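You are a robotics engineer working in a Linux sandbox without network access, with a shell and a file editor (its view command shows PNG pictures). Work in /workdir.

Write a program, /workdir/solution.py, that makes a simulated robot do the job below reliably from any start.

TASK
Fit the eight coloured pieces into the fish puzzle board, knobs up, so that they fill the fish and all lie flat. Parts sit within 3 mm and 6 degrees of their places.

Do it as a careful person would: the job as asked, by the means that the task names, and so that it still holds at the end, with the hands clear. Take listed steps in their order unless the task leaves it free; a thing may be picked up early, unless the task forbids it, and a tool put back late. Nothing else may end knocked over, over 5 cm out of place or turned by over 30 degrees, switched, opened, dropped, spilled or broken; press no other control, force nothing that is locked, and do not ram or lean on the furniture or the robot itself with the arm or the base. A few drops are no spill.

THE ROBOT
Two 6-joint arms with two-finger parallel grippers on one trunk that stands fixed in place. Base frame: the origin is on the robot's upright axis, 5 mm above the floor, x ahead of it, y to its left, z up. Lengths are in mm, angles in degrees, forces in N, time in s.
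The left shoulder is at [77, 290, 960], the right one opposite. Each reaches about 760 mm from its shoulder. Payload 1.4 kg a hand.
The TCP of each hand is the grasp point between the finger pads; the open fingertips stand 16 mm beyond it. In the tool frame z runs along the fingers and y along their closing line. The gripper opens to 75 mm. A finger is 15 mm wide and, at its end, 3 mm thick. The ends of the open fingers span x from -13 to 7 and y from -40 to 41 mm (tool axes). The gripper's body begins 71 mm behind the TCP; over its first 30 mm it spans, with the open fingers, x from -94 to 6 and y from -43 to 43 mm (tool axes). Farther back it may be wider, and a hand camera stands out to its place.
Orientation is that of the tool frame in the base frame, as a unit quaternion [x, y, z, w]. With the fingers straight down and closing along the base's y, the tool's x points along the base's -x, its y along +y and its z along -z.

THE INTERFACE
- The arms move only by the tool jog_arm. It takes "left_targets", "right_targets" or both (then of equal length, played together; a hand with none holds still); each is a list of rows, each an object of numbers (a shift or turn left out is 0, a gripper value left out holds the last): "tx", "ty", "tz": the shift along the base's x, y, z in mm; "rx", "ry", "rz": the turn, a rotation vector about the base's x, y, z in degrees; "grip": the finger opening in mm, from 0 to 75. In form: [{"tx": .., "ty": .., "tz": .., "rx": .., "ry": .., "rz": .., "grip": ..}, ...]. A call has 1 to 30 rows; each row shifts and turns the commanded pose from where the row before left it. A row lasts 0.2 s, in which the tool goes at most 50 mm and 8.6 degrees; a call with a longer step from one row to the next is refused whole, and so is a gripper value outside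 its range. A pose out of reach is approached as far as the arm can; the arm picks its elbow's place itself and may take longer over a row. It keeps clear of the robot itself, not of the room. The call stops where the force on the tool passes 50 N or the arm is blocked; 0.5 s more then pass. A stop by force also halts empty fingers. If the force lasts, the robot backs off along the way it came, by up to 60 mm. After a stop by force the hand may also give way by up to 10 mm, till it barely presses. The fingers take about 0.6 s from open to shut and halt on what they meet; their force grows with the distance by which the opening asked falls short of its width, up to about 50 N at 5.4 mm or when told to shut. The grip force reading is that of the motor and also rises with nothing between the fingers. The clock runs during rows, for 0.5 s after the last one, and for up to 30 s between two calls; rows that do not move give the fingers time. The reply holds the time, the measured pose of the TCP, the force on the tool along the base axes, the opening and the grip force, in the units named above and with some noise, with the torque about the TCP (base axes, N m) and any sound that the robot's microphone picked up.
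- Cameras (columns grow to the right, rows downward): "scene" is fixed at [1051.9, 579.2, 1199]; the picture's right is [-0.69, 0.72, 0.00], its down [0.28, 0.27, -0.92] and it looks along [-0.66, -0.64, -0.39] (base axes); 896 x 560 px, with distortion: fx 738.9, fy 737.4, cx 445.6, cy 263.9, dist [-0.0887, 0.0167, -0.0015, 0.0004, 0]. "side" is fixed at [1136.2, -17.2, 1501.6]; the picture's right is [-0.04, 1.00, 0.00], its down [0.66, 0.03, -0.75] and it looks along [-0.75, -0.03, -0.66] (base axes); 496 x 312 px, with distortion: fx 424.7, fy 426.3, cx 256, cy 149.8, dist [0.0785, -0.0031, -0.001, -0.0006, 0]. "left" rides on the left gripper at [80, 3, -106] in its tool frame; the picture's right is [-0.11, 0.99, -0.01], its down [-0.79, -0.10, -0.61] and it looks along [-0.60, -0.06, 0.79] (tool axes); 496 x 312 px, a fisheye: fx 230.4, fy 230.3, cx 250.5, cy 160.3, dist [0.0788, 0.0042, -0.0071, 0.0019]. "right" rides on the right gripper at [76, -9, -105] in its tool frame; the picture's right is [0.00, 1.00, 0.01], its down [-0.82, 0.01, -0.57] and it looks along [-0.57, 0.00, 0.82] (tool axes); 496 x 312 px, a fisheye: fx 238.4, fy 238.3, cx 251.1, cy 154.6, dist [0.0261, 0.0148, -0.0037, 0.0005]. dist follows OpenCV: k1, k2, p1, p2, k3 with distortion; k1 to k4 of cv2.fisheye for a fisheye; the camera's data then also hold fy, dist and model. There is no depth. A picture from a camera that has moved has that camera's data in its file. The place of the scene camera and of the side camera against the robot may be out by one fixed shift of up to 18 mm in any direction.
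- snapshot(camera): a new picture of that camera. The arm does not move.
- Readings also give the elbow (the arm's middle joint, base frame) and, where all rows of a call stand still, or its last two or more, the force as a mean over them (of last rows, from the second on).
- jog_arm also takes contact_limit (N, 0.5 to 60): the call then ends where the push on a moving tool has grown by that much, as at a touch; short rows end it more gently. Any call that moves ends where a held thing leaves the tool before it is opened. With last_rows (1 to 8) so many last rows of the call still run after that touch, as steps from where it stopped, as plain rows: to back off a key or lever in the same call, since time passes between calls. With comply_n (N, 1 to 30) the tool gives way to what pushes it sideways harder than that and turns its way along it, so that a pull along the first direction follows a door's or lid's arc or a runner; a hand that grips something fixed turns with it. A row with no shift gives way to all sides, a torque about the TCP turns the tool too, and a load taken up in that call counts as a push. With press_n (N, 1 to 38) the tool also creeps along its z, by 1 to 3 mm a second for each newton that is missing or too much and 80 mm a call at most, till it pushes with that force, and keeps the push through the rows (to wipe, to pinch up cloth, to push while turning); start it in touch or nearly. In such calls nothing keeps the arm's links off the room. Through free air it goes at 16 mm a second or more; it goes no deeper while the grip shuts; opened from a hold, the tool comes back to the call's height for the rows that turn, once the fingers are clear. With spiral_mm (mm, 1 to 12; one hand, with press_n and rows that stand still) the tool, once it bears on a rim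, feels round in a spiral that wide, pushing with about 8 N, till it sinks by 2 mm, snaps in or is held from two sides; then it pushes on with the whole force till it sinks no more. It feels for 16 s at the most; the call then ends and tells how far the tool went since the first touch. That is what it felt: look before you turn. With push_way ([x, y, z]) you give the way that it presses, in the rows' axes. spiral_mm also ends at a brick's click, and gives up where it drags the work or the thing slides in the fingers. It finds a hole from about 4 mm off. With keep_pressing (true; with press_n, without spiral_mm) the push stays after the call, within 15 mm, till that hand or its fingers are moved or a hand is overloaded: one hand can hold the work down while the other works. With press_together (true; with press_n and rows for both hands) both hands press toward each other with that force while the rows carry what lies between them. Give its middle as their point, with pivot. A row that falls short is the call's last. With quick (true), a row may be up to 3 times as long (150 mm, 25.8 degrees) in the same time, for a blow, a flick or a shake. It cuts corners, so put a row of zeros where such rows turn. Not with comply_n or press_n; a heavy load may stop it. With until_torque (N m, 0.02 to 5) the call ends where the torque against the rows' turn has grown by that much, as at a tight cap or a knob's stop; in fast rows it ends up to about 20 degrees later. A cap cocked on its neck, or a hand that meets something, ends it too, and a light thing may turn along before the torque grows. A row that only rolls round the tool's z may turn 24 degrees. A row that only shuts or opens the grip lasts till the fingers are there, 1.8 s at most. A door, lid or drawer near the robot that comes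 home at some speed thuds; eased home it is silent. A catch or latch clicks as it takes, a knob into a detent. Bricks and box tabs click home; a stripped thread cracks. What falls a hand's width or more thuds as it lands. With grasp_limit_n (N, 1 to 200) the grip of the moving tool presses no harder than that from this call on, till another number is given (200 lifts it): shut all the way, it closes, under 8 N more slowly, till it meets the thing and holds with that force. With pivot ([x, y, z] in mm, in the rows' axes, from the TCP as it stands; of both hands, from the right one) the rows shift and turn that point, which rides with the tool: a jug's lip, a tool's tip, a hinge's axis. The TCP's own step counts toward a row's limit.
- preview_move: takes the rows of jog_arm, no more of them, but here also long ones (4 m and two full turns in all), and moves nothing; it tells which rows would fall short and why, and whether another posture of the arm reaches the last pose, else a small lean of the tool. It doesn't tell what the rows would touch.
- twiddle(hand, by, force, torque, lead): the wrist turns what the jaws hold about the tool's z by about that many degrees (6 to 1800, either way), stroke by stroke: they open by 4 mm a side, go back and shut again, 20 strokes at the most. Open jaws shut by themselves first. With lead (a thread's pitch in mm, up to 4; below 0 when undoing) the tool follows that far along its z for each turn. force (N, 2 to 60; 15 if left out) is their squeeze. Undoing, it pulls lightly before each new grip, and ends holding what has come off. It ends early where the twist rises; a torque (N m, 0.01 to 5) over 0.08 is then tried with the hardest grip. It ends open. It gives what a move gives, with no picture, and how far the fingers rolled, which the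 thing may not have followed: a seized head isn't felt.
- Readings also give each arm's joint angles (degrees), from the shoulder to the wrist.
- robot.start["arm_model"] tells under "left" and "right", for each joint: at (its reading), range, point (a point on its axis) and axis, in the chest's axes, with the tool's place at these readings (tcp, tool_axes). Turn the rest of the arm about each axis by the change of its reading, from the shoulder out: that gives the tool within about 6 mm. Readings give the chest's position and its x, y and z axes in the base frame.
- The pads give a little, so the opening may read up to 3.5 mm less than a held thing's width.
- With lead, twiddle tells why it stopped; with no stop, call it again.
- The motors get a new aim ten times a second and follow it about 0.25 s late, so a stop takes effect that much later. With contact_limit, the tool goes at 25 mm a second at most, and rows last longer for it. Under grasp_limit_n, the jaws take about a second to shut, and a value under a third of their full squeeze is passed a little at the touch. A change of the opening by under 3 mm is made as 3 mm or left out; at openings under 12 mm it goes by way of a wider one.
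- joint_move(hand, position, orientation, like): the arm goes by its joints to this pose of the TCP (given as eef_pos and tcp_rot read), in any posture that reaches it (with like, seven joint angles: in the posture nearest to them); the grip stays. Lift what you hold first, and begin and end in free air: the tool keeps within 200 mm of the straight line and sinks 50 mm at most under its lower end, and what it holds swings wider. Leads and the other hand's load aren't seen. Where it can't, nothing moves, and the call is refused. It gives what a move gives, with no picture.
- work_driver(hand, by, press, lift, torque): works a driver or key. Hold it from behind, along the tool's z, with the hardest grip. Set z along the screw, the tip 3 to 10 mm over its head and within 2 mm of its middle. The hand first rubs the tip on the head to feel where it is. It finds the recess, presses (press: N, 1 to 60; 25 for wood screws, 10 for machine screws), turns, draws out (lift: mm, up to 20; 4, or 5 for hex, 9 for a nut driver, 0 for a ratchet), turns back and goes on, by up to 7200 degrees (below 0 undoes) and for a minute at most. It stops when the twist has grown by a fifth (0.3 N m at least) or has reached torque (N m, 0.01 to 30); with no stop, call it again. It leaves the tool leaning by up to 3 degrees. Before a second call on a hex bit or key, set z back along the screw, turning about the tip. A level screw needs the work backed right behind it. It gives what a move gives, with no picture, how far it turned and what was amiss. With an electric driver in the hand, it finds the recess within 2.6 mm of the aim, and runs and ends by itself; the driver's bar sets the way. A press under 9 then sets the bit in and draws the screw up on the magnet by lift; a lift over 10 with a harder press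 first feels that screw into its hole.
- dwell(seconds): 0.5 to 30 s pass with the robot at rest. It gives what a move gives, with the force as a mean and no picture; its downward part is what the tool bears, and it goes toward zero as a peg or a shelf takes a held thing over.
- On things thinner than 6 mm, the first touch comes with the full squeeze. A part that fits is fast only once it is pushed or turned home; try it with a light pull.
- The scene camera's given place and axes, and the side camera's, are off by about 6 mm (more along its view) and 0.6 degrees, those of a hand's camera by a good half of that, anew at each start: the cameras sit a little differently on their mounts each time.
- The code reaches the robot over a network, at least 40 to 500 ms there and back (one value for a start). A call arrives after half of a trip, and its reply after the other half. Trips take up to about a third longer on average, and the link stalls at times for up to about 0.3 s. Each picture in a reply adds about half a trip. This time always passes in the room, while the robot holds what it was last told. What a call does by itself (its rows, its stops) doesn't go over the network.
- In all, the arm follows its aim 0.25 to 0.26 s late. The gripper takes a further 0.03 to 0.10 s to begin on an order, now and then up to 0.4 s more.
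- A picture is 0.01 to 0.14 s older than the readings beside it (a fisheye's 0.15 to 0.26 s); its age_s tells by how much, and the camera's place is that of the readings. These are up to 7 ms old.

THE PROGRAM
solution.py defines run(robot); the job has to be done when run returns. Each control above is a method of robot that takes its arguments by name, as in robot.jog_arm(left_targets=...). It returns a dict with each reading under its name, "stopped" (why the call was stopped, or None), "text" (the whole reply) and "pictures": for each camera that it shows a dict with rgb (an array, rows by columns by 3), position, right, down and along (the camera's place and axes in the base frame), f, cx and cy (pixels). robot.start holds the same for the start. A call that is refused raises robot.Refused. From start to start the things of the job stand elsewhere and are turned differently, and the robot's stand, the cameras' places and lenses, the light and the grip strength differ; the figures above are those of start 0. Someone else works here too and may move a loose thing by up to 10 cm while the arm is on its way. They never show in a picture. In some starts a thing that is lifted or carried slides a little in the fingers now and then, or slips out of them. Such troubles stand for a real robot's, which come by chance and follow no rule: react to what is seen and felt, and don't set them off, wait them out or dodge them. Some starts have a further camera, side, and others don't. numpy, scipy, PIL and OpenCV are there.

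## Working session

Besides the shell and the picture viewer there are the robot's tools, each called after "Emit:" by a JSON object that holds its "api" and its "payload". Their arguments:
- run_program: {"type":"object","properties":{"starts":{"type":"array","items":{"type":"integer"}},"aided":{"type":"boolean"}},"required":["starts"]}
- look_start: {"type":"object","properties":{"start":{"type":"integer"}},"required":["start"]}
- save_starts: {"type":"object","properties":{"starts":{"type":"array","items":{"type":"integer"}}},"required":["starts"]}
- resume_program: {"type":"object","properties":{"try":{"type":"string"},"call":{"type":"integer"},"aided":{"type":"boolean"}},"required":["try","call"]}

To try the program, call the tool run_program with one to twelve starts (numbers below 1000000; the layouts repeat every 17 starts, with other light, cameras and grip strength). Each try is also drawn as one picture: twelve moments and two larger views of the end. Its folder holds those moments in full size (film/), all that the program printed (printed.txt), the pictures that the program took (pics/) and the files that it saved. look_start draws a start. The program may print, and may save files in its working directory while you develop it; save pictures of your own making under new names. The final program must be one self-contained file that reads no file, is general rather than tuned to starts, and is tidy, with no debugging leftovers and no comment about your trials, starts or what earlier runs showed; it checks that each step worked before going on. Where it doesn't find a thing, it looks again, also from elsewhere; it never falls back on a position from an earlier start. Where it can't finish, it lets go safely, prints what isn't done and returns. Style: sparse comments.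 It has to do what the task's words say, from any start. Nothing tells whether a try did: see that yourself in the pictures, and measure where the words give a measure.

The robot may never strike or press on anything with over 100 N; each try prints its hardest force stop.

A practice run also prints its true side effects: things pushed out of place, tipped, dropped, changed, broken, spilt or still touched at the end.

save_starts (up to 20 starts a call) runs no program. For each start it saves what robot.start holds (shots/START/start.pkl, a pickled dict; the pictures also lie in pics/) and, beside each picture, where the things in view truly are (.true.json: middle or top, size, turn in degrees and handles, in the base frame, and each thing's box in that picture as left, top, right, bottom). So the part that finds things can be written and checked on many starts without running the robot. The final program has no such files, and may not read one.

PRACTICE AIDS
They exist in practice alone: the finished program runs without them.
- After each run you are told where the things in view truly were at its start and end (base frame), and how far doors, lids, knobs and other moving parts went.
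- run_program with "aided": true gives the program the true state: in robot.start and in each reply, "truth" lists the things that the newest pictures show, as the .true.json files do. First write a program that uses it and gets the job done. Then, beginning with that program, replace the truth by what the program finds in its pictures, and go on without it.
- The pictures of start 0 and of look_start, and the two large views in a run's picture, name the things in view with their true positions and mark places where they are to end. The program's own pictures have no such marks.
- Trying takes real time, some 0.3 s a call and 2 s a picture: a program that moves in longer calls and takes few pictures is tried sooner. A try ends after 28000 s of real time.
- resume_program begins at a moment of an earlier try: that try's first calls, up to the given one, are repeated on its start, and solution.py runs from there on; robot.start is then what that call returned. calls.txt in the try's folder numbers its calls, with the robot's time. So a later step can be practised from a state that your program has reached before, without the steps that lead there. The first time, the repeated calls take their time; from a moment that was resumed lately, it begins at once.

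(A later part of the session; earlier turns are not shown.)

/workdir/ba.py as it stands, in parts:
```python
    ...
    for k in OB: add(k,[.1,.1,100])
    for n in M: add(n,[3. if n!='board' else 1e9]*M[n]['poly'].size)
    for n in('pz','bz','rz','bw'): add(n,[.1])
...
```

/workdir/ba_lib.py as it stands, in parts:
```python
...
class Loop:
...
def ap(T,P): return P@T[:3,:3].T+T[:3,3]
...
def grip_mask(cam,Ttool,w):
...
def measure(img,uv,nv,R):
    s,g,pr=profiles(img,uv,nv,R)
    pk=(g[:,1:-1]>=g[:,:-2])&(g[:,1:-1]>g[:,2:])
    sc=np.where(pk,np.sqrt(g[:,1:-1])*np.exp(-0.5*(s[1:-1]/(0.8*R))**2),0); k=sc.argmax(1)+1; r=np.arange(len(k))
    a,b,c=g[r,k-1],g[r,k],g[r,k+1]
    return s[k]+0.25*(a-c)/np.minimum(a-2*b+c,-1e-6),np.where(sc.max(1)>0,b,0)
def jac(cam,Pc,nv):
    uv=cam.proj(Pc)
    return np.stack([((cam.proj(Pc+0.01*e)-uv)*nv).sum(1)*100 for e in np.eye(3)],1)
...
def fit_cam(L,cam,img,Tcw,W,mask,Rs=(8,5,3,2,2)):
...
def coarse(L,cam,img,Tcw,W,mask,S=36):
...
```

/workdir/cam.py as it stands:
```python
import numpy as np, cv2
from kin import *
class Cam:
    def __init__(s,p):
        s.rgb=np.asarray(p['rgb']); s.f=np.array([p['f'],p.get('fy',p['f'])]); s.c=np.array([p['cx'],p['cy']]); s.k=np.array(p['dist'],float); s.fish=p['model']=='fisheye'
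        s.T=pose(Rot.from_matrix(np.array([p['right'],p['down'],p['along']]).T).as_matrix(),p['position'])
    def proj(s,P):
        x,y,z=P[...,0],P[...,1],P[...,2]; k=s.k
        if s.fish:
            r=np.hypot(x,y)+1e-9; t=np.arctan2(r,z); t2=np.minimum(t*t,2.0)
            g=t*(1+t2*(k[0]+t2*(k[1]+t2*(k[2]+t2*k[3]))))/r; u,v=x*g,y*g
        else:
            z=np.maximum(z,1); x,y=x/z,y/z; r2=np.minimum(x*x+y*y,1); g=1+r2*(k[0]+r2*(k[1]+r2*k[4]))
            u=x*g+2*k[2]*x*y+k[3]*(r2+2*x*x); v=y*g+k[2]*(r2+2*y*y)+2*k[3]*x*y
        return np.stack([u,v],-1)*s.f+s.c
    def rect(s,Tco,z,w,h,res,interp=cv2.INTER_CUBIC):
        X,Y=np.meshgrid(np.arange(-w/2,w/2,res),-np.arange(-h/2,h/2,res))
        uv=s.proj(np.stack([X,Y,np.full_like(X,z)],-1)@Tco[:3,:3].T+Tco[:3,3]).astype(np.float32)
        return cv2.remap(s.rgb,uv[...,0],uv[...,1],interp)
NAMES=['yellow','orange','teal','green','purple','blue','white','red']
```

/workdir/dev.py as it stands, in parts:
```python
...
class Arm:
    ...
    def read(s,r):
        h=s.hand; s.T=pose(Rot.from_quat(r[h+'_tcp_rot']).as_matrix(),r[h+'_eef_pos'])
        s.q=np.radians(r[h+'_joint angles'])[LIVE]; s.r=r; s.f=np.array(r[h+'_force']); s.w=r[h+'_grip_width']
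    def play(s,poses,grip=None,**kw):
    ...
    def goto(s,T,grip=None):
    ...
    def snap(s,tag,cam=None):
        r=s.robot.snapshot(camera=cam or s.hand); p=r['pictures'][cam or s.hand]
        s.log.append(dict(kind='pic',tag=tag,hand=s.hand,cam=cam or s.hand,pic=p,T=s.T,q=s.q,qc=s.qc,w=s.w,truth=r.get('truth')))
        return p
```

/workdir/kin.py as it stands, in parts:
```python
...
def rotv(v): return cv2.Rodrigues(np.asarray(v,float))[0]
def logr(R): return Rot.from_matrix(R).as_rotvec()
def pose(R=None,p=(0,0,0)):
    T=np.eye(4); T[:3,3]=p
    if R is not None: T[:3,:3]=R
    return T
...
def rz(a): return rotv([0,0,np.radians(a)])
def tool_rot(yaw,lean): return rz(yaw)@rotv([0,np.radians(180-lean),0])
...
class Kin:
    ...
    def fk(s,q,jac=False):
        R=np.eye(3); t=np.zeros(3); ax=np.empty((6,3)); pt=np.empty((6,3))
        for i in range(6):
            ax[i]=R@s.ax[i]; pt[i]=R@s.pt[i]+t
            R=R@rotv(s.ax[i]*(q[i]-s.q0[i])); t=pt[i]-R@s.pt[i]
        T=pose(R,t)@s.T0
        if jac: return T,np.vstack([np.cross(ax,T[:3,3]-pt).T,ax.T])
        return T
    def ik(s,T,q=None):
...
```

View /workdir/my/a.png

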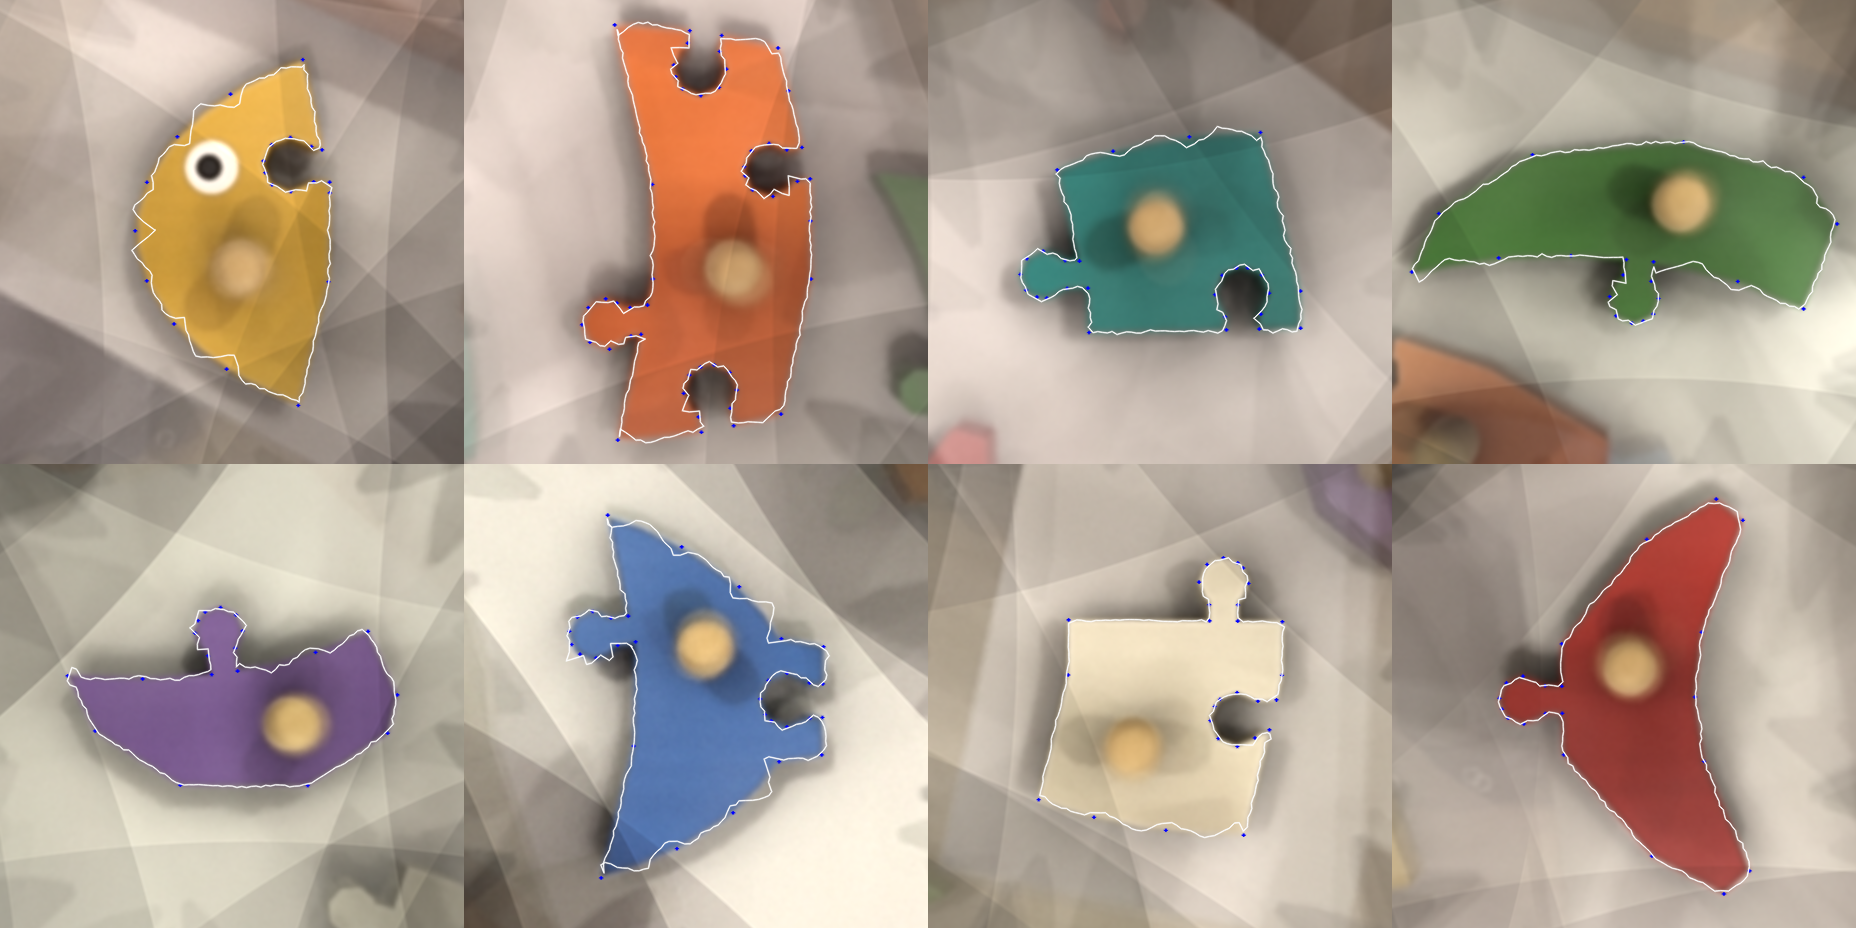

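```bash
cd /workdir && cat > ba_split.py <<'EOF'
from ba_lib import *
import sys
M,views,OB=pickle.load(open(sys.argv[1],'rb')); who,r,W,L=pickle.load(open('res.pkl','rb'))
for li,n in enumerate(M):
    lp=L[n]; m=(who[:,1]==li)&(who[:,3]==1)&(abs(who[:,5])>0.9); wi=who[m]; rr=r[m]/wi[:,5]
    e=np.array([np.median(rr[wi[:,2]==i]) if (wi[:,2]==i).sum()>5 else 0 for i in range(len(lp.P)//2)])
    if n=='board': print(np.round([e[lp.seg[:len(e)]==s].mean() for s in range(16)],2)); continue
    P=M[n]['poly']; out=[]
    for s in range(len(P)):
        out.append(P[s]); k=lp.seg[:len(e)]==s; t=lp.t[:len(e)][k]; E=P[(s+1)%len(P)]-P[s]
        if k.sum()>6:
            best=(0,0,0)
            for t0 in t[2:-2]:
                A=np.c_[np.ones_like(t),t,np.minimum(t/t0,(1-t)/(1-t0))]; c=np.linalg.lstsq(A,e[k],rcond=None)[0]
                best=max(best,(((A@c)**2).sum(),t0,c[2]))
            if abs(best[2])>0.16: out.append(P[s]+E*best[1])
    print(n,len(P),len(out),end='; '); M[n]['poly']=np.array(out)
pickle.dump((M,views,OB),open(sys.argv[1],'wb'))
EOF
sed -i "s/\[3. if n!='board'/[0.7 if n!='board'/" ba.py
python3 ba_split.py ba1.pkl && python3 ba.py ba1.pkl ba2.pkl 2.5,2.5,2.5,2.5 | tail -2 | head -1 && python3 ba_split.py ba2.pkl && python3 ba.py ba2.pkl ba2.pkl 2.5,2.5,2.5,2.5,2.5 | tail -2 | head -1
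cat > ba_asm.py <<'EOF'
from ba_lib import *
from scipy.optimize import least_squares
from PIL import Image
M,views,OB=pickle.load(open('ba2.pkl','rb'))
# knobs: silhouette lines and the far rim of the top
for n in NAMES:
    x=np.array([0,0,6,29.]); 
    for R in(5,3,2,2):
        Js=[];Ds=[];Ws=[]
        for v in views:
            if v['tag']!=n or v['score']<.8: continue
            cam=v['cam']; T=v['T']@OB[v['keys'][n]]; C=inv(T)[:3,3]; d=C[:2]-x[:2]; D=np.linalg.norm(d)
            if D<0.5*C[2]: continue
            a0=np.arctan2(d[1],d[0]); b=np.arccos(x[2]/D); z=np.linspace(14,25,8)
            a=np.r_[np.full(8,a0+b),np.full(8,a0-b),a0+np.pi+np.linspace(-.5,.5,5)]; z=np.r_[z,z,np.full(5,x[3])]
            nr=np.c_[np.cos(a),np.sin(a),0*a]; P=nr*x[2]+np.c_[0*a+x[0],0*a+x[1],z]; tn=np.r_[np.tile([0,0,1.],(16,1)),np.cross(nr[16:],[0,0,1])]
            Pc=ap(T,P); uv=cam.proj(Pc); tv=cam.proj(ap(T,P+.1*tn))-uv; tv/=np.linalg.norm(tv,axis=1)[:,None]; nv=np.c_[-tv[:,1],tv[:,0]]
            i=uv.round().astype(int)
            if i.min()<0 or i[:,1].max()>311 or v['mask'][i[:,1],i[:,0]].any(): continue
            dd,g=measure(cam.rgb.astype(np.float32),uv,nv,R); G=jac(cam,Pc,nv)@T[:3,:3]
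            Js.append(np.c_[G[:,:2],(G*nr).sum(1),G[:,2]*(np.arange(21)>15)]); Ds.append(dd); Ws.append(np.clip(g/10,0,1))
        J,D,W=map(np.concatenate,(Js,Ds,Ws)); dx=np.zeros(4)
        for it in range(6): w=W/(1+((D-J@dx)/(R*.2))**2); dx=np.linalg.solve((J.T*w)@J,(J.T*w)@D)
        x+=dx
    print(n,x.round(2),len(Js)); M[n]['knob']=x[:2]
def sd(P,Q):
    E=np.roll(P,-1,0)-P; t=np.clip(((Q[:,None]-P)*E).sum(2)/(E*E).sum(1),0,1); d=np.linalg.norm(Q[:,None]-P-t[...,None]*E,axis=2).min(1)
    return d*np.array([-cv2.pointPolygonTest(P.astype(np.float32),tuple(map(float,q)),False) for q in Q])
L={n:Loop(d,1.5) for n,d in M.items()}
Rc=M['recess']['poly']; lo,hi=Rc.min(0),Rc.max(0); print(lo,hi)
init=dict(yellow=(-90,-10),orange=(-44,-13),teal=(-3,20),green=(14,61),purple=(16,-63),blue=(47,10),white=(-10,-28),red=(93,5))
def place(x): return {n:(M[n]['poly']-M[n]['knob'])@rz(x[3*i+2])[:2,:2].T+x[3*i:3*i+2] for i,n in enumerate(NAMES)}
def gaps(x):
    PP=place(x); out=[]
    for i,n in enumerate(NAMES):
        Q=(L[n].P[L[n].top,:2]-M[n]['knob'])@rz(x[3*i+2])[:2,:2].T+x[3*i:3*i+2]
        D=np.array([-sd(Rc,Q)]+[sd(PP[o],Q) if o!=n else np.full(len(Q),99) for o in NAMES]); out.append(np.c_[D.min(0),D.argmin(0),np.full(len(Q),i),Q])
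    return np.concatenate(out)
def res(x): g=gaps(x); return g[:,0]-np.where(g[:,1]==0,x[24],x[25])
x=np.r_[np.array([init[n]+(0,) for n in NAMES],float).ravel(),1,1]
x=least_squares(res,x,loss='soft_l1',f_scale=.5,max_nfev=25).x
print(x[:24].reshape(8,3).round(2),x[24:],np.percentile(res(x),[1,5,25,50,75,95,99]).round(2))
im=np.full((900,1400,3),255,np.uint8); px=lambda P:np.round((P*[1,-1]+[127,82])*5.5*16).astype(np.int32)
cv2.polylines(im,[px(Rc)],True,(0,0,0),1,cv2.LINE_AA,4)
for i,(n,P) in enumerate(place(x).items()):
    cv2.fillPoly(im,[px(P)],[(220,180,0),(240,120,20),(0,140,140),(30,130,30),(120,50,160),(40,90,200),(200,200,170),(200,30,30)][i],cv2.LINE_AA,4); cv2.circle(im,tuple(px(x[3*i:3*i+2])),6*88,(0,0,0),1,cv2.LINE_AA,4)
Image.fromarray(im).save('my/a.png')
pickle.dump((M,x,place(x)),open('asm.pkl','wb'))
EOF
time python3 ba_asm.py
```

```text
yellow 21 29; orange 49 53; teal 27 30; green 20 23; purple 19 22; blue 31 37; white 28 31; red 21 21; recess 39 60; [ 0.07 -0.08 -0.09  0.01 -0.11  0.02  0.23 -0.01 -0.06 -0.16  0.03  0.02
 -0.13 -0.23 -0.11  0.  ]
2.5 292322 med [np.float64(0.101), np.float64(0.101), np.float64(0.22)] z [10.58 16.01 21.46 95.85] [0.61 0.79 0.85 0.92]
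yellow 29 29; orange 53 53; teal 30 30; green 23 23; purple 22 22; blue 37 38; white 31 31; red 21 21; recess 60 63; [ 0.12 -0.09 -0.1   0.   -0.11  0.02  0.24 -0.01 -0.07 -0.18  0.01  0.02
 -0.14 -0.24 -0.12  0.  ]
2.5 291834 med [np.float64(0.101), np.float64(0.101), np.float64(0.222)] z [10.58 16.01 21.47 95.86] [0.61 0.79 0.84 0.92]
yellow [ 0.14 -2.31  6.43 26.92] 14
orange [-0.39  0.77  6.43 27.06] 16
teal [ 0.12 -0.13  6.41 26.95] 16
green [-1.41  0.29  6.53 26.93] 17
purple [-1.78 -0.82  6.5  26.85] 17
blue [ 0.25 -0.53  6.57 26.84] 18
white [-0.26 -0.2   6.36 26.9 ] 16
red [ 0.46  1.2   6.51 26.9 ] 11
[-119.21412484  -79.55243446] [119.70422015  80.50860828]
[[-92.91  -7.72  -1.17]
 [-50.23  -9.4   -2.  ]
 [-11.35  25.48  -3.1 ]
 [  5.94  63.69   2.3 ]
 [ 17.12 -62.27   1.91]
 [ 41.94  12.12   0.46]
 [-14.25 -31.92  -1.51]
 [ 89.49   7.41  -1.01]] [1.01822923 0.74518239] [-12.35  -6.15  -0.21  -0.03   0.26   4.73  12.27]
real	0m20.274s
user	0m21.736s
sys	0m0.147s
```

View /workdir/my/a.png

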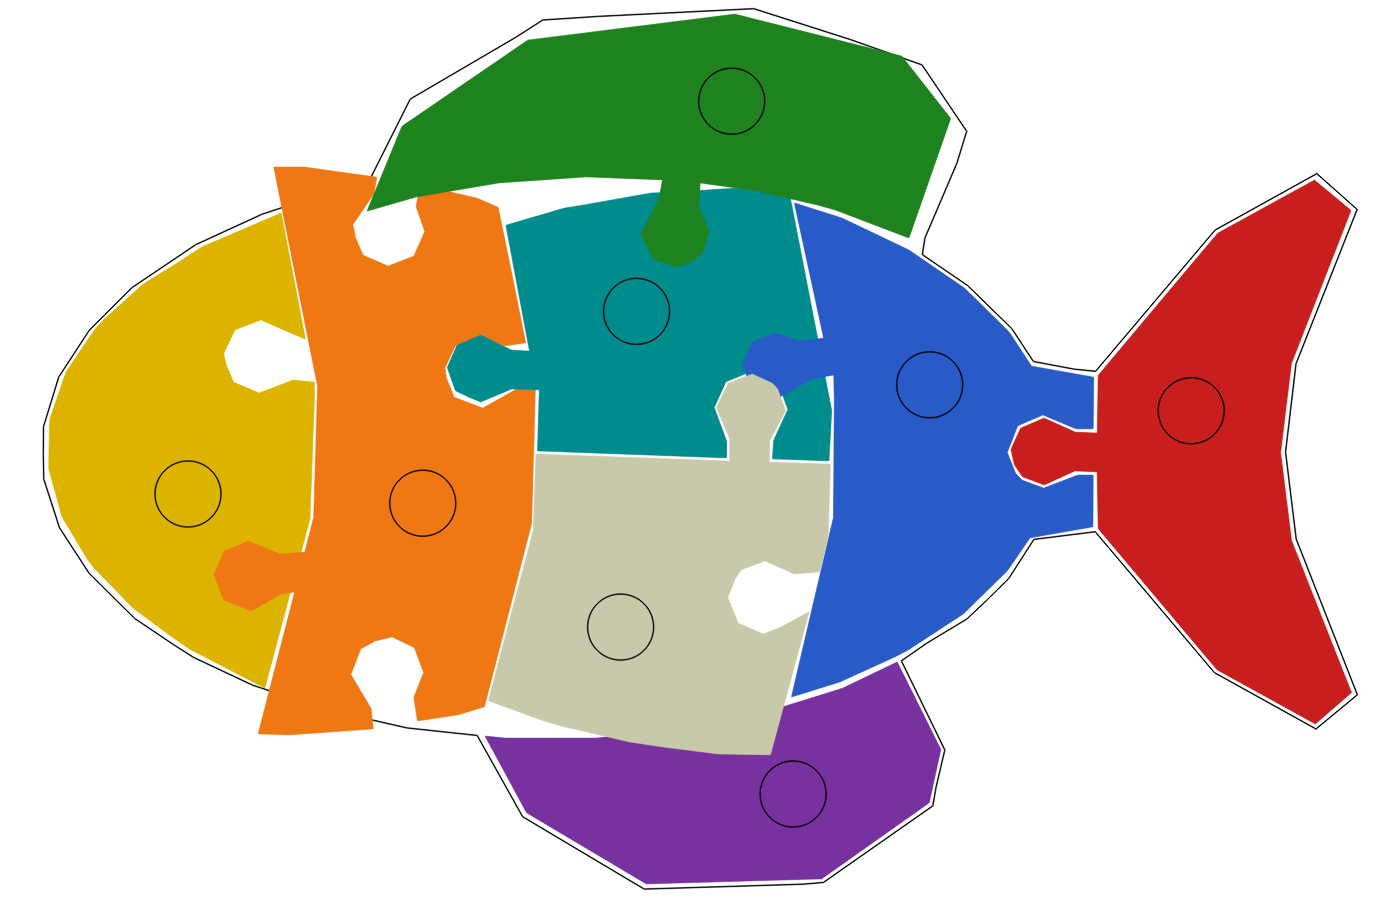

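```bash
cd /workdir && sed -i "s/^init=.*/init=dict(yellow=(-93,-8),orange=(8,-10),teal=(-52,25),green=(8,64),purple=(17,-62),blue=(42,12),white=(-56,-29),red=(89.5,7))/" ba_asm.py && python3 ba_asm.py | tail -9
```

```text
[-119.21412484  -79.55243446] [119.70422015  80.50860828]
[[-92.67  -8.34   0.47]
 [  4.08  -8.85  -0.41]
 [-52.27  28.43  -1.14]
 [  8.55  63.87  -1.92]
 [ 16.96 -62.3    1.95]
 [ 41.93  11.99   0.85]
 [-53.35 -29.03   0.24]
 [ 89.52   7.42  -1.02]] [0.91952636 0.7249048 ] [-0.36 -0.19 -0.06  0.01  0.07  0.18  0.27]
```

View /workdir/my/a.png

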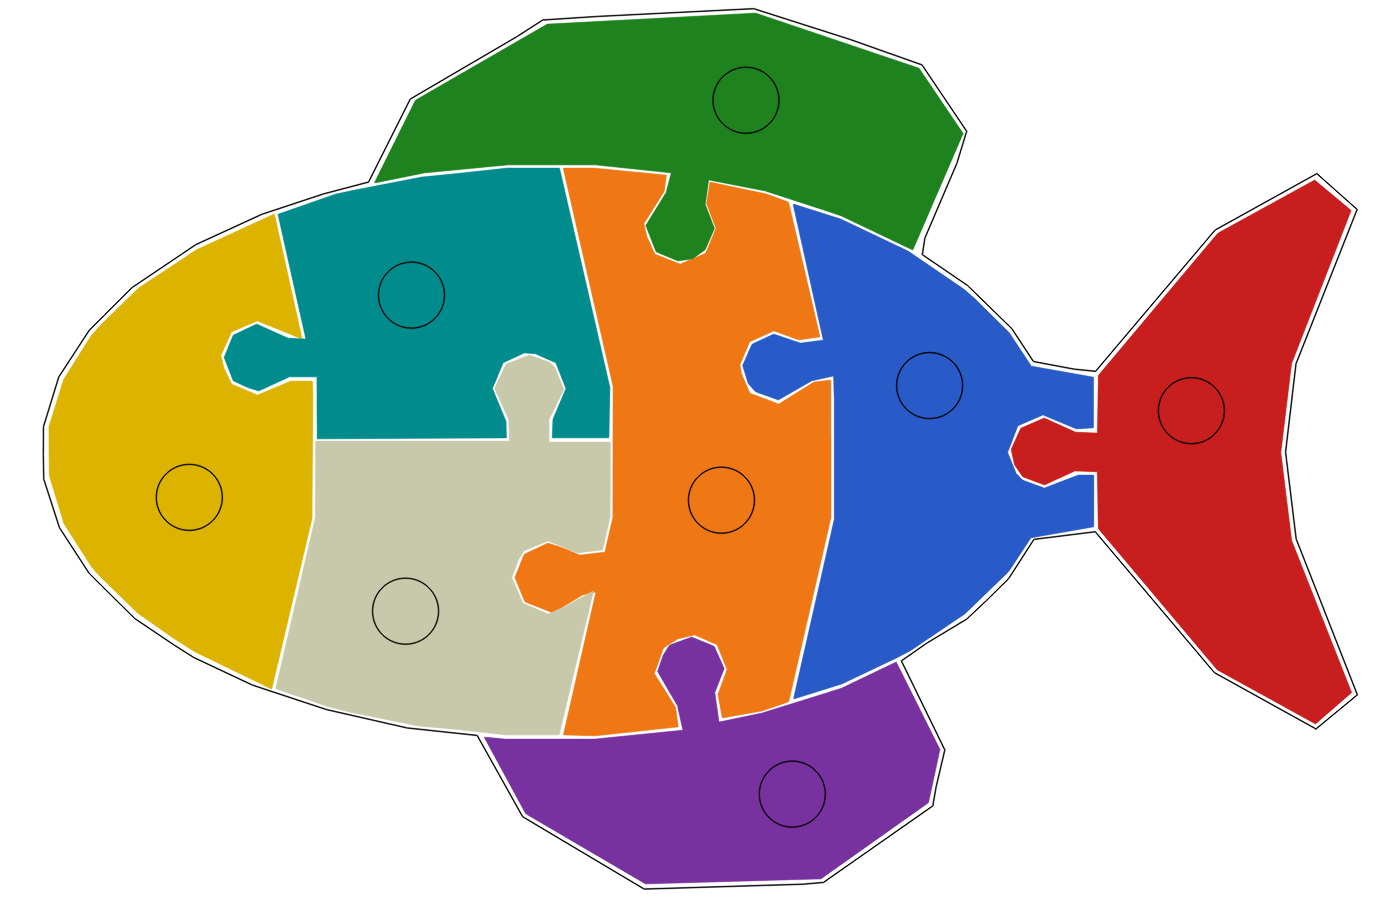

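```bash
cd /workdir
cat > kfit.py <<'EOF'
from ba_lib import *
from scipy.optimize import least_squares
np.set_printoptions(linewidth=200,suppress=True,precision=2)
M,views,OB=pickle.load(open('ba2.pkl','rb'))
def grav(k,q):
    R=np.eye(3); t=np.zeros(3); ax=[];pt=[]
    for i in range(6):
        ax.append(R@k.ax[i]); pt.append(R@k.pt[i]+t); R=R@rotv(k.ax[i]*(q[i]-k.q0[i])); t=pt[i]-R@k.pt[i]
    T=pose(R,t)@k.T0
    ms=[(1,1.47,(pt[1]+pt[2])/2),(2,.98,(pt[2]+pt[3])/2),(3,.47,(pt[3]+pt[4])/2),(4,.4,pt[5]),(5,.7,ap(T,np.array([-44.,0,-90])))]
    return np.array([sum(np.cross(c-pt[i],[0,0,-9.81e-3*m])@ax[i] for j,m,c in ms if j>=i) for i in range(6)])
for run in sorted({v['run'] for v in views}):
    st,log=pickle.load(open(f'runs/{run}/log.pkl','rb'))
    for h in('left','right'):
        k=Kin(st,h); V=[v for v in views if v['run']==run and v['hand']==h and v['score']>.8]
        Q=[]
        for v in V:
            F,J=k.fk(v['q'],True); J=J[:3]; Q.append(v['q']+J.T@np.linalg.solve(J@J.T+100*np.eye(3)*30,v['Tt'][:3,3]-F[:3,3]))
        G=np.array([grav(k,q) for q in Q]); S=np.array([np.clip(np.degrees(v['qc']-q)/[.25,1.4,.5,.45,.5,.5]+[0,0,1,-1,0,0],-1,1) for v,q in zip(V,Q)])
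        X=inv(V[0]['Tt'])@V[0]['cam'].T
        def res(x,mode,pr=True):
            out=[]
            for v,q,g,s in zip(V,Q,G,S):
                dq=x[:6]+(mode>0)*x[12:18]*g+(mode==2)*x[18:24]*s+(mode==3)*x[18:24]*np.tanh(g*20)+(mode==4)*x[18:24]*(q-np.mean(Q,0))
                T=k.fk(q+np.radians(dq))@X@pose(rotv(np.radians(x[9:12])),x[6:9]); Tm=inv(v['T']); Tm[:3,3]=Tm[:3,3]*v['sc']*(1+x[27]/500)+[0,0,v['z0']]+x[24:27]
                out.append(np.r_[Tm[:3,3]-T[:3,3],np.degrees(logr(Tm[:3,:3]@T[:3,:3].T))*3])
            return np.r_[np.ravel(out),x*np.r_[[.1]*9,[1]*3,[.2]*12,[.5]*4]] if pr else np.array(out)/[1,1,1,3,3,3]
        print(run,h,len(V))
        for mode in(0,1,2,3):
            x=least_squares(res,np.zeros(28),args=(mode,),loss='soft_l1').x; r=res(x,mode,False)
            print('  ',mode,r.std(0),*( (x[:6],x[6:12],x[13:18],x[18:24]) if mode in(2,3) and run[-2:] in('13','47') else ()))
EOF
time python3 kfit.py
```

```text
005_start13 left 24
   0 [1.06 1.39 0.99 0.6  0.31 0.5 ]
   1 [1.08 1.32 0.77 0.54 0.23 0.5 ]
   2 [0.62 1.14 0.72 0.54 0.21 0.18] [ 0.24 -0.3   0.69 -0.77  0.97 -0.4 ] [ 1.02  2.25 -4.52 -0.36  0.07  0.03] [ 0.01 -0.04  0.88  1.16 -0.01] [-0.19 -0.17 -0.16 -0.16 -0.14 -0.35]
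   3 [1.07 1.31 0.77 0.54 0.23 0.5 ] [ 0.27 -0.28  0.68 -0.72  1.03 -0.35] [ 0.89  1.78 -4.1  -0.32  0.12  0.07] [ 0.01 -0.08  0.91  2.19 -0.15] [ 0.   -0.07  0.17  0.04 -0.07 -3.53]
005_start13 right 64
   0 [1.01 1.1  1.67 0.4  0.45 0.4 ]
   1 [1.03 1.06 1.63 0.38 0.4  0.4 ]
   2 [0.64 0.64 1.33 0.33 0.33 0.19] [ 0.31 -1.02  0.33 -1.41  0.96 -2.47] [-2.22 -3.08  5.96  0.2  -0.1  -0.04] [ 0.06 -0.08  0.69  0.11  0.01] [-0.23 -0.12 -0.05 -0.27 -0.27 -0.26]
   3 [1.03 1.06 1.62 0.38 0.4  0.4 ] [ 0.22 -0.79  0.3  -1.44  0.92 -2.58] [-2.14 -3.85  7.18  0.15 -0.03 -0.  ] [ 0.05 -0.06  0.91  2.74  0.01] [ 0.   -0.2   0.08  0.06 -0.12  0.28]
006_start19 left 26
   0 [0.77 1.04 0.91 0.39 0.36 0.18]
   1 [0.75 1.08 0.86 0.37 0.33 0.19]
   2 [0.75 1.08 0.83 0.34 0.33 0.18]
   3 [0.78 1.1  0.85 0.36 0.31 0.19]
006_start19 right 32
   0 [2.38 1.11 1.01 0.36 0.35 0.25]
   1 [1.72 1.08 0.76 0.34 0.27 0.24]
   2 [1.87 0.82 0.62 0.34 0.28 0.21]
   3 [1.62 1.12 0.67 0.32 0.25 0.24]
006_start30 left 28
   0 [0.44 0.72 0.79 0.37 0.21 0.18]
   1 [0.4  0.69 0.79 0.38 0.15 0.18]
   2 [0.33 0.35 0.74 0.38 0.13 0.11]
   3 [0.4  0.69 0.79 0.37 0.12 0.18]
006_start30 right 34
   0 [0.82 1.21 0.84 0.4  0.28 0.2 ]
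   1 [0.82 1.18 0.8  0.41 0.2  0.2 ]
   2 [0.84 0.85 0.8  0.38 0.22 0.14]
   3 [0.83 1.15 0.78 0.41 0.21 0.2 ]
006_start47 left 28
   0 [0.47 0.83 0.77 0.43 0.2  0.19]
   1 [0.44 0.81 0.77 0.44 0.14 0.18]
   2 [0.32 0.43 0.66 0.4  0.12 0.13] [ 0.18 -0.47  0.52 -0.66  1.1  -0.32] [ 2.67  0.41  1.31  0.14 -0.32 -0.29] [ 0.04 -0.03  0.43 -1.06  0.  ] [-0.2  -0.09 -0.01  0.07 -0.25 -0.07]
   3 [0.44 0.8  0.77 0.42 0.12 0.19] [ 0.21 -0.56  0.65 -0.58  1.18 -0.33] [ 2.42 -0.57  2.28  0.17 -0.28 -0.25] [ 0.04 -0.08  0.19  0.27 -0.02] [-0.   -0.14  0.16  0.17 -0.06 -0.44]
006_start47 right 34
   0 [0.61 1.   0.62 0.37 0.26 0.18]
   1 [0.58 0.95 0.57 0.39 0.18 0.18]
   2 [0.59 0.69 0.56 0.36 0.19 0.12] [ 0.1  -0.69  0.29 -1.96  0.6  -2.1 ] [-3.91  0.33  6.59 -0.04 -0.01  0.06] [ 0.03  0.06  0.49  1.01 -0.01] [-0.16 -0.02 -0.    0.05  0.14  0.01]
   3 [0.59 0.91 0.55 0.38 0.2  0.18] [ 0.1  -0.54  0.27 -2.13  0.61 -2.1 ] [-4.25 -0.06  6.58  0.05 -0.03  0.06] [ 0.03  0.08  0.12 -2.21 -0.03] [-0.   -0.13  0.07  0.12  0.5  -0.61]
006_start8 left 25
   0 [2.74 1.16 0.77 0.31 0.75 0.19]
   1 [2.8  1.11 0.78 0.32 0.7  0.19]
   2 [2.55 0.69 0.58 0.31 0.7  0.14]
   3 [2.8  1.11 0.79 0.32 0.7  0.19]
006_start8 right 32
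   0 [0.57 1.   0.8  0.34 0.25 0.17]
   1 [0.55 0.97 0.78 0.34 0.22 0.17]
   2 [0.37 0.34 0.61 0.33 0.2  0.11]
   3 [0.57 0.96 0.76 0.34 0.2  0.17]
real	1m14.062s
user	1m18.838s
sys	0m0.201s
```

```bash
cd /workdir
cat > solution.py <<'EOF'
import sys; sys.path.append('/workdir')
from dev import *
def run(robot):
    log=[]
    try: go(robot,log)
    finally: pickle.dump((robot.start,log),open('log.pkl','wb'))
def go(robot,log):
    T={t['name']:t for t in robot.start['truth']}
    A={h:Arm(robot,h,log) for h in('left','right')}
    A['left'].goto(pose(tool_rot(30,0),[230,400,980]))
    b=T['fish puzzle board']; z0=b['foot_top_z'][0]; c=np.array(b['centre']); a=A['right']
    az=np.degrees(np.arctan2(c[1]+300,c[0]-60)); far=c[0]>500
    G=pose(tool_rot(az+(10 if far else 30),22 if far else 0),[c[0],c[1],z0+60])
    a.goto(pose(None,[0,0,30])@G,grip=14)
    rng=np.random.default_rng(0)
    band=np.radians([.3,1.6,.8,.6,.6,.7])
    for method in('fast','slow','slow2','dither','dither2'):
        for i in range(12):
            H=pose(rz(rng.uniform(-1,1))@G[:3,:3],G[:3,3]+np.r_[rng.uniform(-2,2,2),0])
            qz=lambda z:a.k.ik(pose(None,[0,0,z])@H,a.q); q=qz(0); up=qz(25); sg=np.where(up-q>=-1e-3,1,-1); fk=a.k.fk
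            side=sg*band*3*[1,0,1,1,1,1]
            if method=='fast': P=[fk(up),fk(up+side),fk(up+side),fk(up),fk(qz(16)),fk(qz(8)),H]
            if method=='slow': P=[fk(up),fk(up+side),fk(up+side),fk(up+side*.5),fk(up)]+[fk(qz(z)) for z in(20,16,12,9,6,4,2,0)]
            if method=='slow2': P=[fk(up),fk(up+side),fk(up+side)]+[fk(qz(25*t)+side*t) for t in np.linspace(.9,0,10)]
            if method=='dither': P=[fk(q+band*m*(-1)**k) for k,m in enumerate(np.linspace(2.2,.5,14))]+[H]
            if method=='dither2': P=[fk(q+band*m*(-1)**(k//2)) for k,m in enumerate(np.linspace(1.7,.4,26))]+[H]
            a.play(P); a.snap(method); log[-1]['cmd']=H
    for j in range(6):
        for sgn in(1,-1):
            for m in(1,1.3,1.6,1.6,1.6,2,2):
                q=a.q-np.radians([0,0,.75,-.45,0,0]); d=np.zeros(6); d[j]=sgn*m*band[j]
                a.play([fk(q),fk(q+d),fk(q)]); a.snap(('pulse',j,sgn*m))
EOF
```

```text
(no output)
```

Emit:
{"api": "run_program", "payload": {"starts": [8,0], "aided": true}}

```text
start 8: the program crashed; ended at 133 s after 75 calls; force stops 0; side effects: none; picture: runs/007_start8/film.png
truly, at the start (base frame, mm): fish puzzle board middle [431.0, -149.0, 752.0], turned -6.0 degrees; yellow puzzle piece middle [330.0, -431.0, 756.0], turned 108.0 degrees; teal puzzle piece middle [361.0, 46.0, 756.0], turned -37.0 degrees; white puzzle piece middle [367.0, 177.0, 756.0], turned 158.0 degrees; orange puzzle piece middle [463.0, -331.0, 756.0], turned -9.0 degrees; blue puzzle piece middle [502.0, -457.0, 756.0], turned 64.0 degrees; red puzzle piece middle [334.0, -333.0, 756.0], turned 76.0 degrees; green puzzle piece middle [474.0, 159.0, 756.0], turned -62.0 degrees; purple puzzle piece middle [374.0,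 305.0, 756.0], turned 63.0 degrees; flat table carton first short flap middle [615.0, 147.0, 806.0], turned to -0.0 degrees (shut 0.0, open 110.0); flat table carton back long flap middle [613.0, 219.0, 810.0], turned to -0.0 degrees (shut 0.0, open 110.0); carving wrapped in paper middle [700.0, -228.0, 756.0], turned 167.0 degrees; pale pink wrapping sheet middle [694.0, -345.0, 746.0], its own corners [[806.0, -427.0, 742.0], [814.0, -271.0, 753.0], [583.0, -262.0, 749.0], [575.0, -417.0, 747.0]], 100% lying open; pale pink wrapping sheet middle [711.0, -376.0, 754.0], its own corners [[761.0, -507.0, 756.0], [813.0, -282.0, 765.0], [659.0, -246.0, 770.0], [609.0, -469.0, 742.0]], 100% lying open; flat table carton front long flap middle [660.0, 203.0, 810.0], turned to -0.0 degrees (shut 0.0, open 110.0); flat table carton middle [637.0, 211.0, 772.0], turned 71.0 degrees
truly, at the end (base frame, mm): fish puzzle board middle [431.0, -149.0, 752.0], turned -6.0 degrees; yellow puzzle piece middle [330.0, -431.0, 756.0], turned 108.0 degrees; teal puzzle piece middle [361.0, 46.0, 756.0], turned -37.0 degrees; white puzzle piece middle [367.0, 177.0, 756.0], turned 158.0 degrees; orange puzzle piece middle [463.0, -331.0, 756.0], turned -9.0 degrees; blue puzzle piece middle [502.0, -457.0, 756.0], turned 64.0 degrees; red puzzle piece middle [334.0, -333.0, 756.0], turned 76.0 degrees; green puzzle piece middle [474.0, 159.0, 756.0], turned -62.0 degrees; purple puzzle piece middle [374.0, 305.0, 756.0], turned 63.0 degrees; carving wrapped in paper middle [700.0, -228.0, 756.0], turned 167.0 degrees; pale pink wrapping sheet middle [694.0, -345.0, 746.0], its own corners [[806.0, -427.0, 742.0], [814.0, -271.0, 753.0], [583.0, -262.0, 749.0], [575.0, -417.0,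 747.0]], 100% lying open; flat table carton first short flap middle [615.0, 147.0, 806.0], turned to -0.0 degrees (shut 0.0, open 110.0); pale pink wrapping sheet middle [711.0, -376.0, 754.0], its own corners [[761.0, -507.0, 756.0], [813.0, -282.0, 765.0], [659.0, -246.0, 770.0], [609.0, -469.0, 742.0]], 100% lying open; white wrapping sheet middle [801.0, 6.0, 742.0], its own corners [[842.0, -240.0, 742.0], [1008.0, 146.0, 742.0], [760.0, 253.0, 743.0], [594.0, -134.0, 741.0]], 100% lying open; flat table carton back long flap middle [613.0, 219.0, 810.0], turned to -0.0 degrees (shut 0.0, open 110.0); white wrapping sheet middle [809.0, -4.0, 742.0], its own corners [[860.0, -248.0, 741.0], [1009.0, 144.0, 742.0], [757.0, 240.0, 742.0], [608.0, -152.0, 741.0]], 100% lying open
truly, parts that move: flat table carton first short flap turns from 0 (shut) to 110 (open) degrees: -0 at the start, -0 to -0 on the way, -0 at the end; flat table carton back long flap turns from 0 (shut) to 110 (open) degrees: -0 at the start, -0 to -0 on the way, -0 at the end; flat table carton front long flap turns from 0 (shut) to 110 (open) degrees: -0 at the start, -0 to -0 on the way, -0 at the end
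Traceback (most recent call last):
  File "solution.py", line 5, in run
    try: go(robot,log)
         ~~^^^^^^^^^^^
  File "solution.py", line 27, in go
    a.play(P); a.snap(method); log[-1]['cmd']=H
    ~~~~~~^^^
  File "/workdir/dev.py", line 18, in play
    r=s.robot.jog_arm(**{s.hand+'_targets':rows[i:i+30]},**kw); s.read(r)
Refused: row 2 steps farther than a row can; nothing moved

start 0: the program crashed; ended at 109 s after 75 calls; force stops 0; side effects: none; picture: runs/007_start0/film.png
truly, at the start (base frame, mm): fish puzzle board middle [557.0, -109.0, 756.0], turned -92.0 degrees; yellow puzzle piece middle [578.0, -299.0, 759.0], turned 102.0 degrees; teal puzzle piece middle [366.0, 190.0, 759.0], turned 99.0 degrees; white puzzle piece middle [460.0, -390.0, 759.0], turned -103.0 degrees; orange puzzle piece middle [400.0, -216.0, 759.0], turned 137.0 degrees; blue puzzle piece middle [595.0, -397.0, 759.0], turned 28.0 degrees; red puzzle piece middle [403.0, -3.0, 759.0], turned 174.0 degrees; green puzzle piece middle [441.0, 158.0, 759.0], turned -64.0 degrees; purple puzzle piece middle [518.0, 373.0, 759.0], turned 160.0 degrees; flat table carton first short flap middle [651.0, 200.0, 814.0], turned to -0.0 degrees (shut 0.0, open 110.0); flat table carton back long flap middle [635.0, 274.0, 818.0], turned to -0.0 degrees (shut 0.0, open 110.0); flat table carton front long flap middle [687.0, 267.0, 818.0], turned to -0.0 degrees (shut 0.0, open 110.0)
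truly, at the end (base frame, mm): fish puzzle board middle [557.0, -109.0, 756.0], turned -92.0 degrees; yellow puzzle piece middle [578.0, -299.0, 759.0], turned 102.0 degrees; teal puzzle piece middle [366.0, 190.0, 759.0], turned 99.0 degrees; white puzzle piece middle [460.0, -390.0, 759.0], turned -103.0 degrees; orange puzzle piece middle [400.0, -216.0, 759.0], turned 137.0 degrees; blue puzzle piece middle [595.0, -397.0, 759.0], turned 28.0 degrees; red puzzle piece middle [403.0, -3.0, 759.0], turned 174.0 degrees; green puzzle piece middle [441.0, 158.0, 759.0], turned -64.0 degrees; purple puzzle piece middle [518.0, 373.0, 759.0], turned 160.0 degrees; carving wrapped in paper middle [802.0, -150.0, 760.0], turned 178.0 degrees; pale pink wrapping sheet middle [818.0, -266.0, 750.0], its own corners [[943.0, -327.0, 747.0], [922.0, -172.0, 758.0], [694.0, -205.0, 753.0], [714.0, -358.0, 751.0]], 100% lying open; flat table carton first short flap middle [651.0, 200.0, 814.0], turned to -0.0 degrees (shut 0.0, open 110.0); pale pink wrapping sheet middle [843.0, -303.0, 758.0], its own corners [[918.0, -421.0, 758.0], [924.0, -192.0, 772.0], [766.0, -186.0, 773.0], [761.0, -415.0, 745.0]], 100% lying open; white wrapping sheet middle [860.0, 99.0, 747.0], its own corners [[945.0, -136.0, 747.0], [1038.0, 273.0, 746.0], [775.0, 334.0, 747.0], [681.0, -76.0, 745.0]], 100% lying open; white wrapping sheet middle [869.0, 90.0, 746.0], its own corners [[964.0, -141.0, 746.0], [1040.0, 272.0, 746.0], [774.0, 321.0, 746.0], [698.0, -92.0, 745.0]], 100% lying open; white wrapping sheet middle [878.0, 97.0, 746.0], its own corners [[983.0, -130.0, 746.0], [1040.0, 286.0, 746.0], [773.0, 323.0, 746.0], [715.0, -93.0, 745.0]], 100% lying open
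truly, parts that move: flat table carton first short flap turns from 0 (shut) to 110 (open) degrees: -0 at the start, -0 to -0 on the way, -0 at the end; flat table carton back long flap turns from 0 (shut) to 110 (open) degrees: -0 at the start, -0 to -0 on the way, -0 at the end; flat table carton front long flap turns from 0 (shut) to 110 (open) degrees: -0 at the start, -0 to -0 on the way, -0 at the end
Traceback (most recent call last):
  File "solution.py", line 5, in run
    try: go(robot,log)
         ~~^^^^^^^^^^^
  File "solution.py", line 27, in go
    a.play(P); a.snap(method); log[-1]['cmd']=H
    ~~~~~~^^^
  File "/workdir/dev.py", line 18, in play
    r=s.robot.jog_arm(**{s.hand+'_targets':rows[i:i+30]},**kw); s.read(r)
Refused: row 2 steps farther than a row can; nothing moved
```

```bash
cd /workdir && cat > rep.py <<'EOF'
from ba_lib import *
import sys
np.set_printoptions(linewidth=200,suppress=True,precision=2)
M=pickle.load(open('asm.pkl','rb'))[0]; L={n:Loop(d,1.5) for n,d in M.items()}
for run in sys.argv[1:]:
    st,log=pickle.load(open(f'runs/{run}/log.pkl','rb')); t=st['truth'][0]; sc=t['size'][0]/280; z0=t['foot_top_z'][0]; k=Kin(st,'right')
    W={'board':pose(rz(t['yaw']),np.r_[np.array(t['centre'][:2])/sc,0])}; C=None; out={}; last=None; pul={}
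    for l in log:
        if l['kind']!='pic': continue
        cam=Cam(l['pic']); mask=grip_mask(cam,l['T'],l['w']); img=cv2.GaussianBlur(cam.rgb.astype(np.float32),(0,0),0.6)
        Tc=cam.T.copy(); Tc[:3,3]=(Tc[:3,3]-[0,0,z0])/sc
        if C is None: T,s=max([fit_cam(L,cam,img,T,W,mask) for T in coarse(L,cam,img,inv(Tc),W,mask)],key=lambda x:x[1]); C=T@Tc; X=inv(cam.T)@l['T']
        T,s=fit_cam(L,cam,img,C@inv(Tc),W,mask,(6,4,3,2,2,2,2)); C=T@Tc
        Tm=inv(T); Tm[:3,3]=Tm[:3,3]*sc+[0,0,z0]; Tm=Tm@X
        df=lambda A,B:np.r_[ap(A,np.array([0,0,25.]))-ap(B,np.array([0,0,25.])),np.degrees(logr(A[:3,:3]@B[:3,:3].T))]
        if 'cmd' in l: out.setdefault(l['tag'],[]).append(np.r_[df(Tm,l['cmd']),df(Tm,l['T']),np.degrees(l['q']-l['qc']),s])
        else:
            q=k.ik(Tm,l['q']); j=l['tag'][1]; pul.setdefault(j,[]).append(np.degrees([q[j]-last[0][j],l['q'][j]-last[1][j],np.abs(np.delete(q-last[0],j)).max()]))
        last=(k.ik(Tm,l['q']),l['q'])
    for m,v in out.items():
        v=np.array(v)[1:]; print(run,m,'true-cmd sd',v[:,:6].std(0),'true-read sd',v[:,6:12].std(0),'\n     q-qc',v[:,12:18].mean(0),'sd',v[:,12:18].std(0),v[:,18].min().round(2))
    for j,v in pul.items(): print(j,np.array(v).T)
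EOF
python3 rep.py 007_start8 007_start0
```

```text
007_start8 fast true-cmd sd [0.95 0.35 1.49 0.12 0.17 0.12] true-read sd [0.2  0.13 0.14 0.05 0.03 0.06] 
     q-qc [ 0.25 -1.01 -0.74  0.88  0.56  0.55] sd [0.08 0.17 0.23 0.2  0.06 0.13] 0.96
007_start8 slow true-cmd sd [0.59 0.93 1.54 0.15 0.22 0.09] true-read sd [0.14 0.15 0.17 0.04 0.05 0.04] 
     q-qc [ 0.38 -0.97 -0.72  0.63  0.6   0.66] sd [0.09 0.26 0.21 0.18 0.06 0.12] 0.96
007_start8 slow2 true-cmd sd [1.07 0.94 2.18 0.13 0.24 0.08] true-read sd [0.42 0.17 0.39 0.05 0.05 0.05] 
     q-qc [ 0.35 -0.89 -0.94  0.95  0.64  0.81] sd [0.07 0.2  0.32 0.25 0.11 0.12] 0.96
007_start0 fast true-cmd sd [1.39 1.43 3.19 0.15 0.37 0.14] true-read sd [0.59 0.36 0.82 0.06 0.14 0.06] 
     q-qc [ 0.24 -0.98 -0.7   0.87  0.59  0.5 ] sd [0.13 0.27 0.2  0.13 0.06 0.12] 0.96
007_start0 slow true-cmd sd [1.78 1.22 3.99 0.17 0.44 0.18] true-read sd [0.25 0.26 0.26 0.06 0.06 0.04] 
     q-qc [ 0.22 -0.81 -0.79  0.76  0.59  0.31] sd [0.1  0.31 0.39 0.27 0.08 0.1 ] 0.97
007_start0 slow2 true-cmd sd [1.49 1.2  3.52 0.2  0.35 0.17] true-read sd [0.71 0.49 0.59 0.11 0.11 0.06] 
     q-qc [ 0.17 -1.04 -0.1   0.52  0.61  0.54] sd [0.09 0.28 0.34 0.19 0.11 0.12] 0.97
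```

```bash
cd /workdir && python3 - <<'EOF'
s=open('solution.py').read()
s=s.replace("for method in('fast','slow','slow2','dither','dither2')","for method in('dither','dither2')")
s=s.replace("fk(q+band*m*(-1)","fk(q+band*[1,1,-1,-1,1,1]*m*(-1)").replace("np.linspace(2.2,.5,14)","np.linspace(2.2,.5,28)").replace("range(12)","range(9)")
open('solution.py','w').write(s)
EOF
```

```text
(no output)
```

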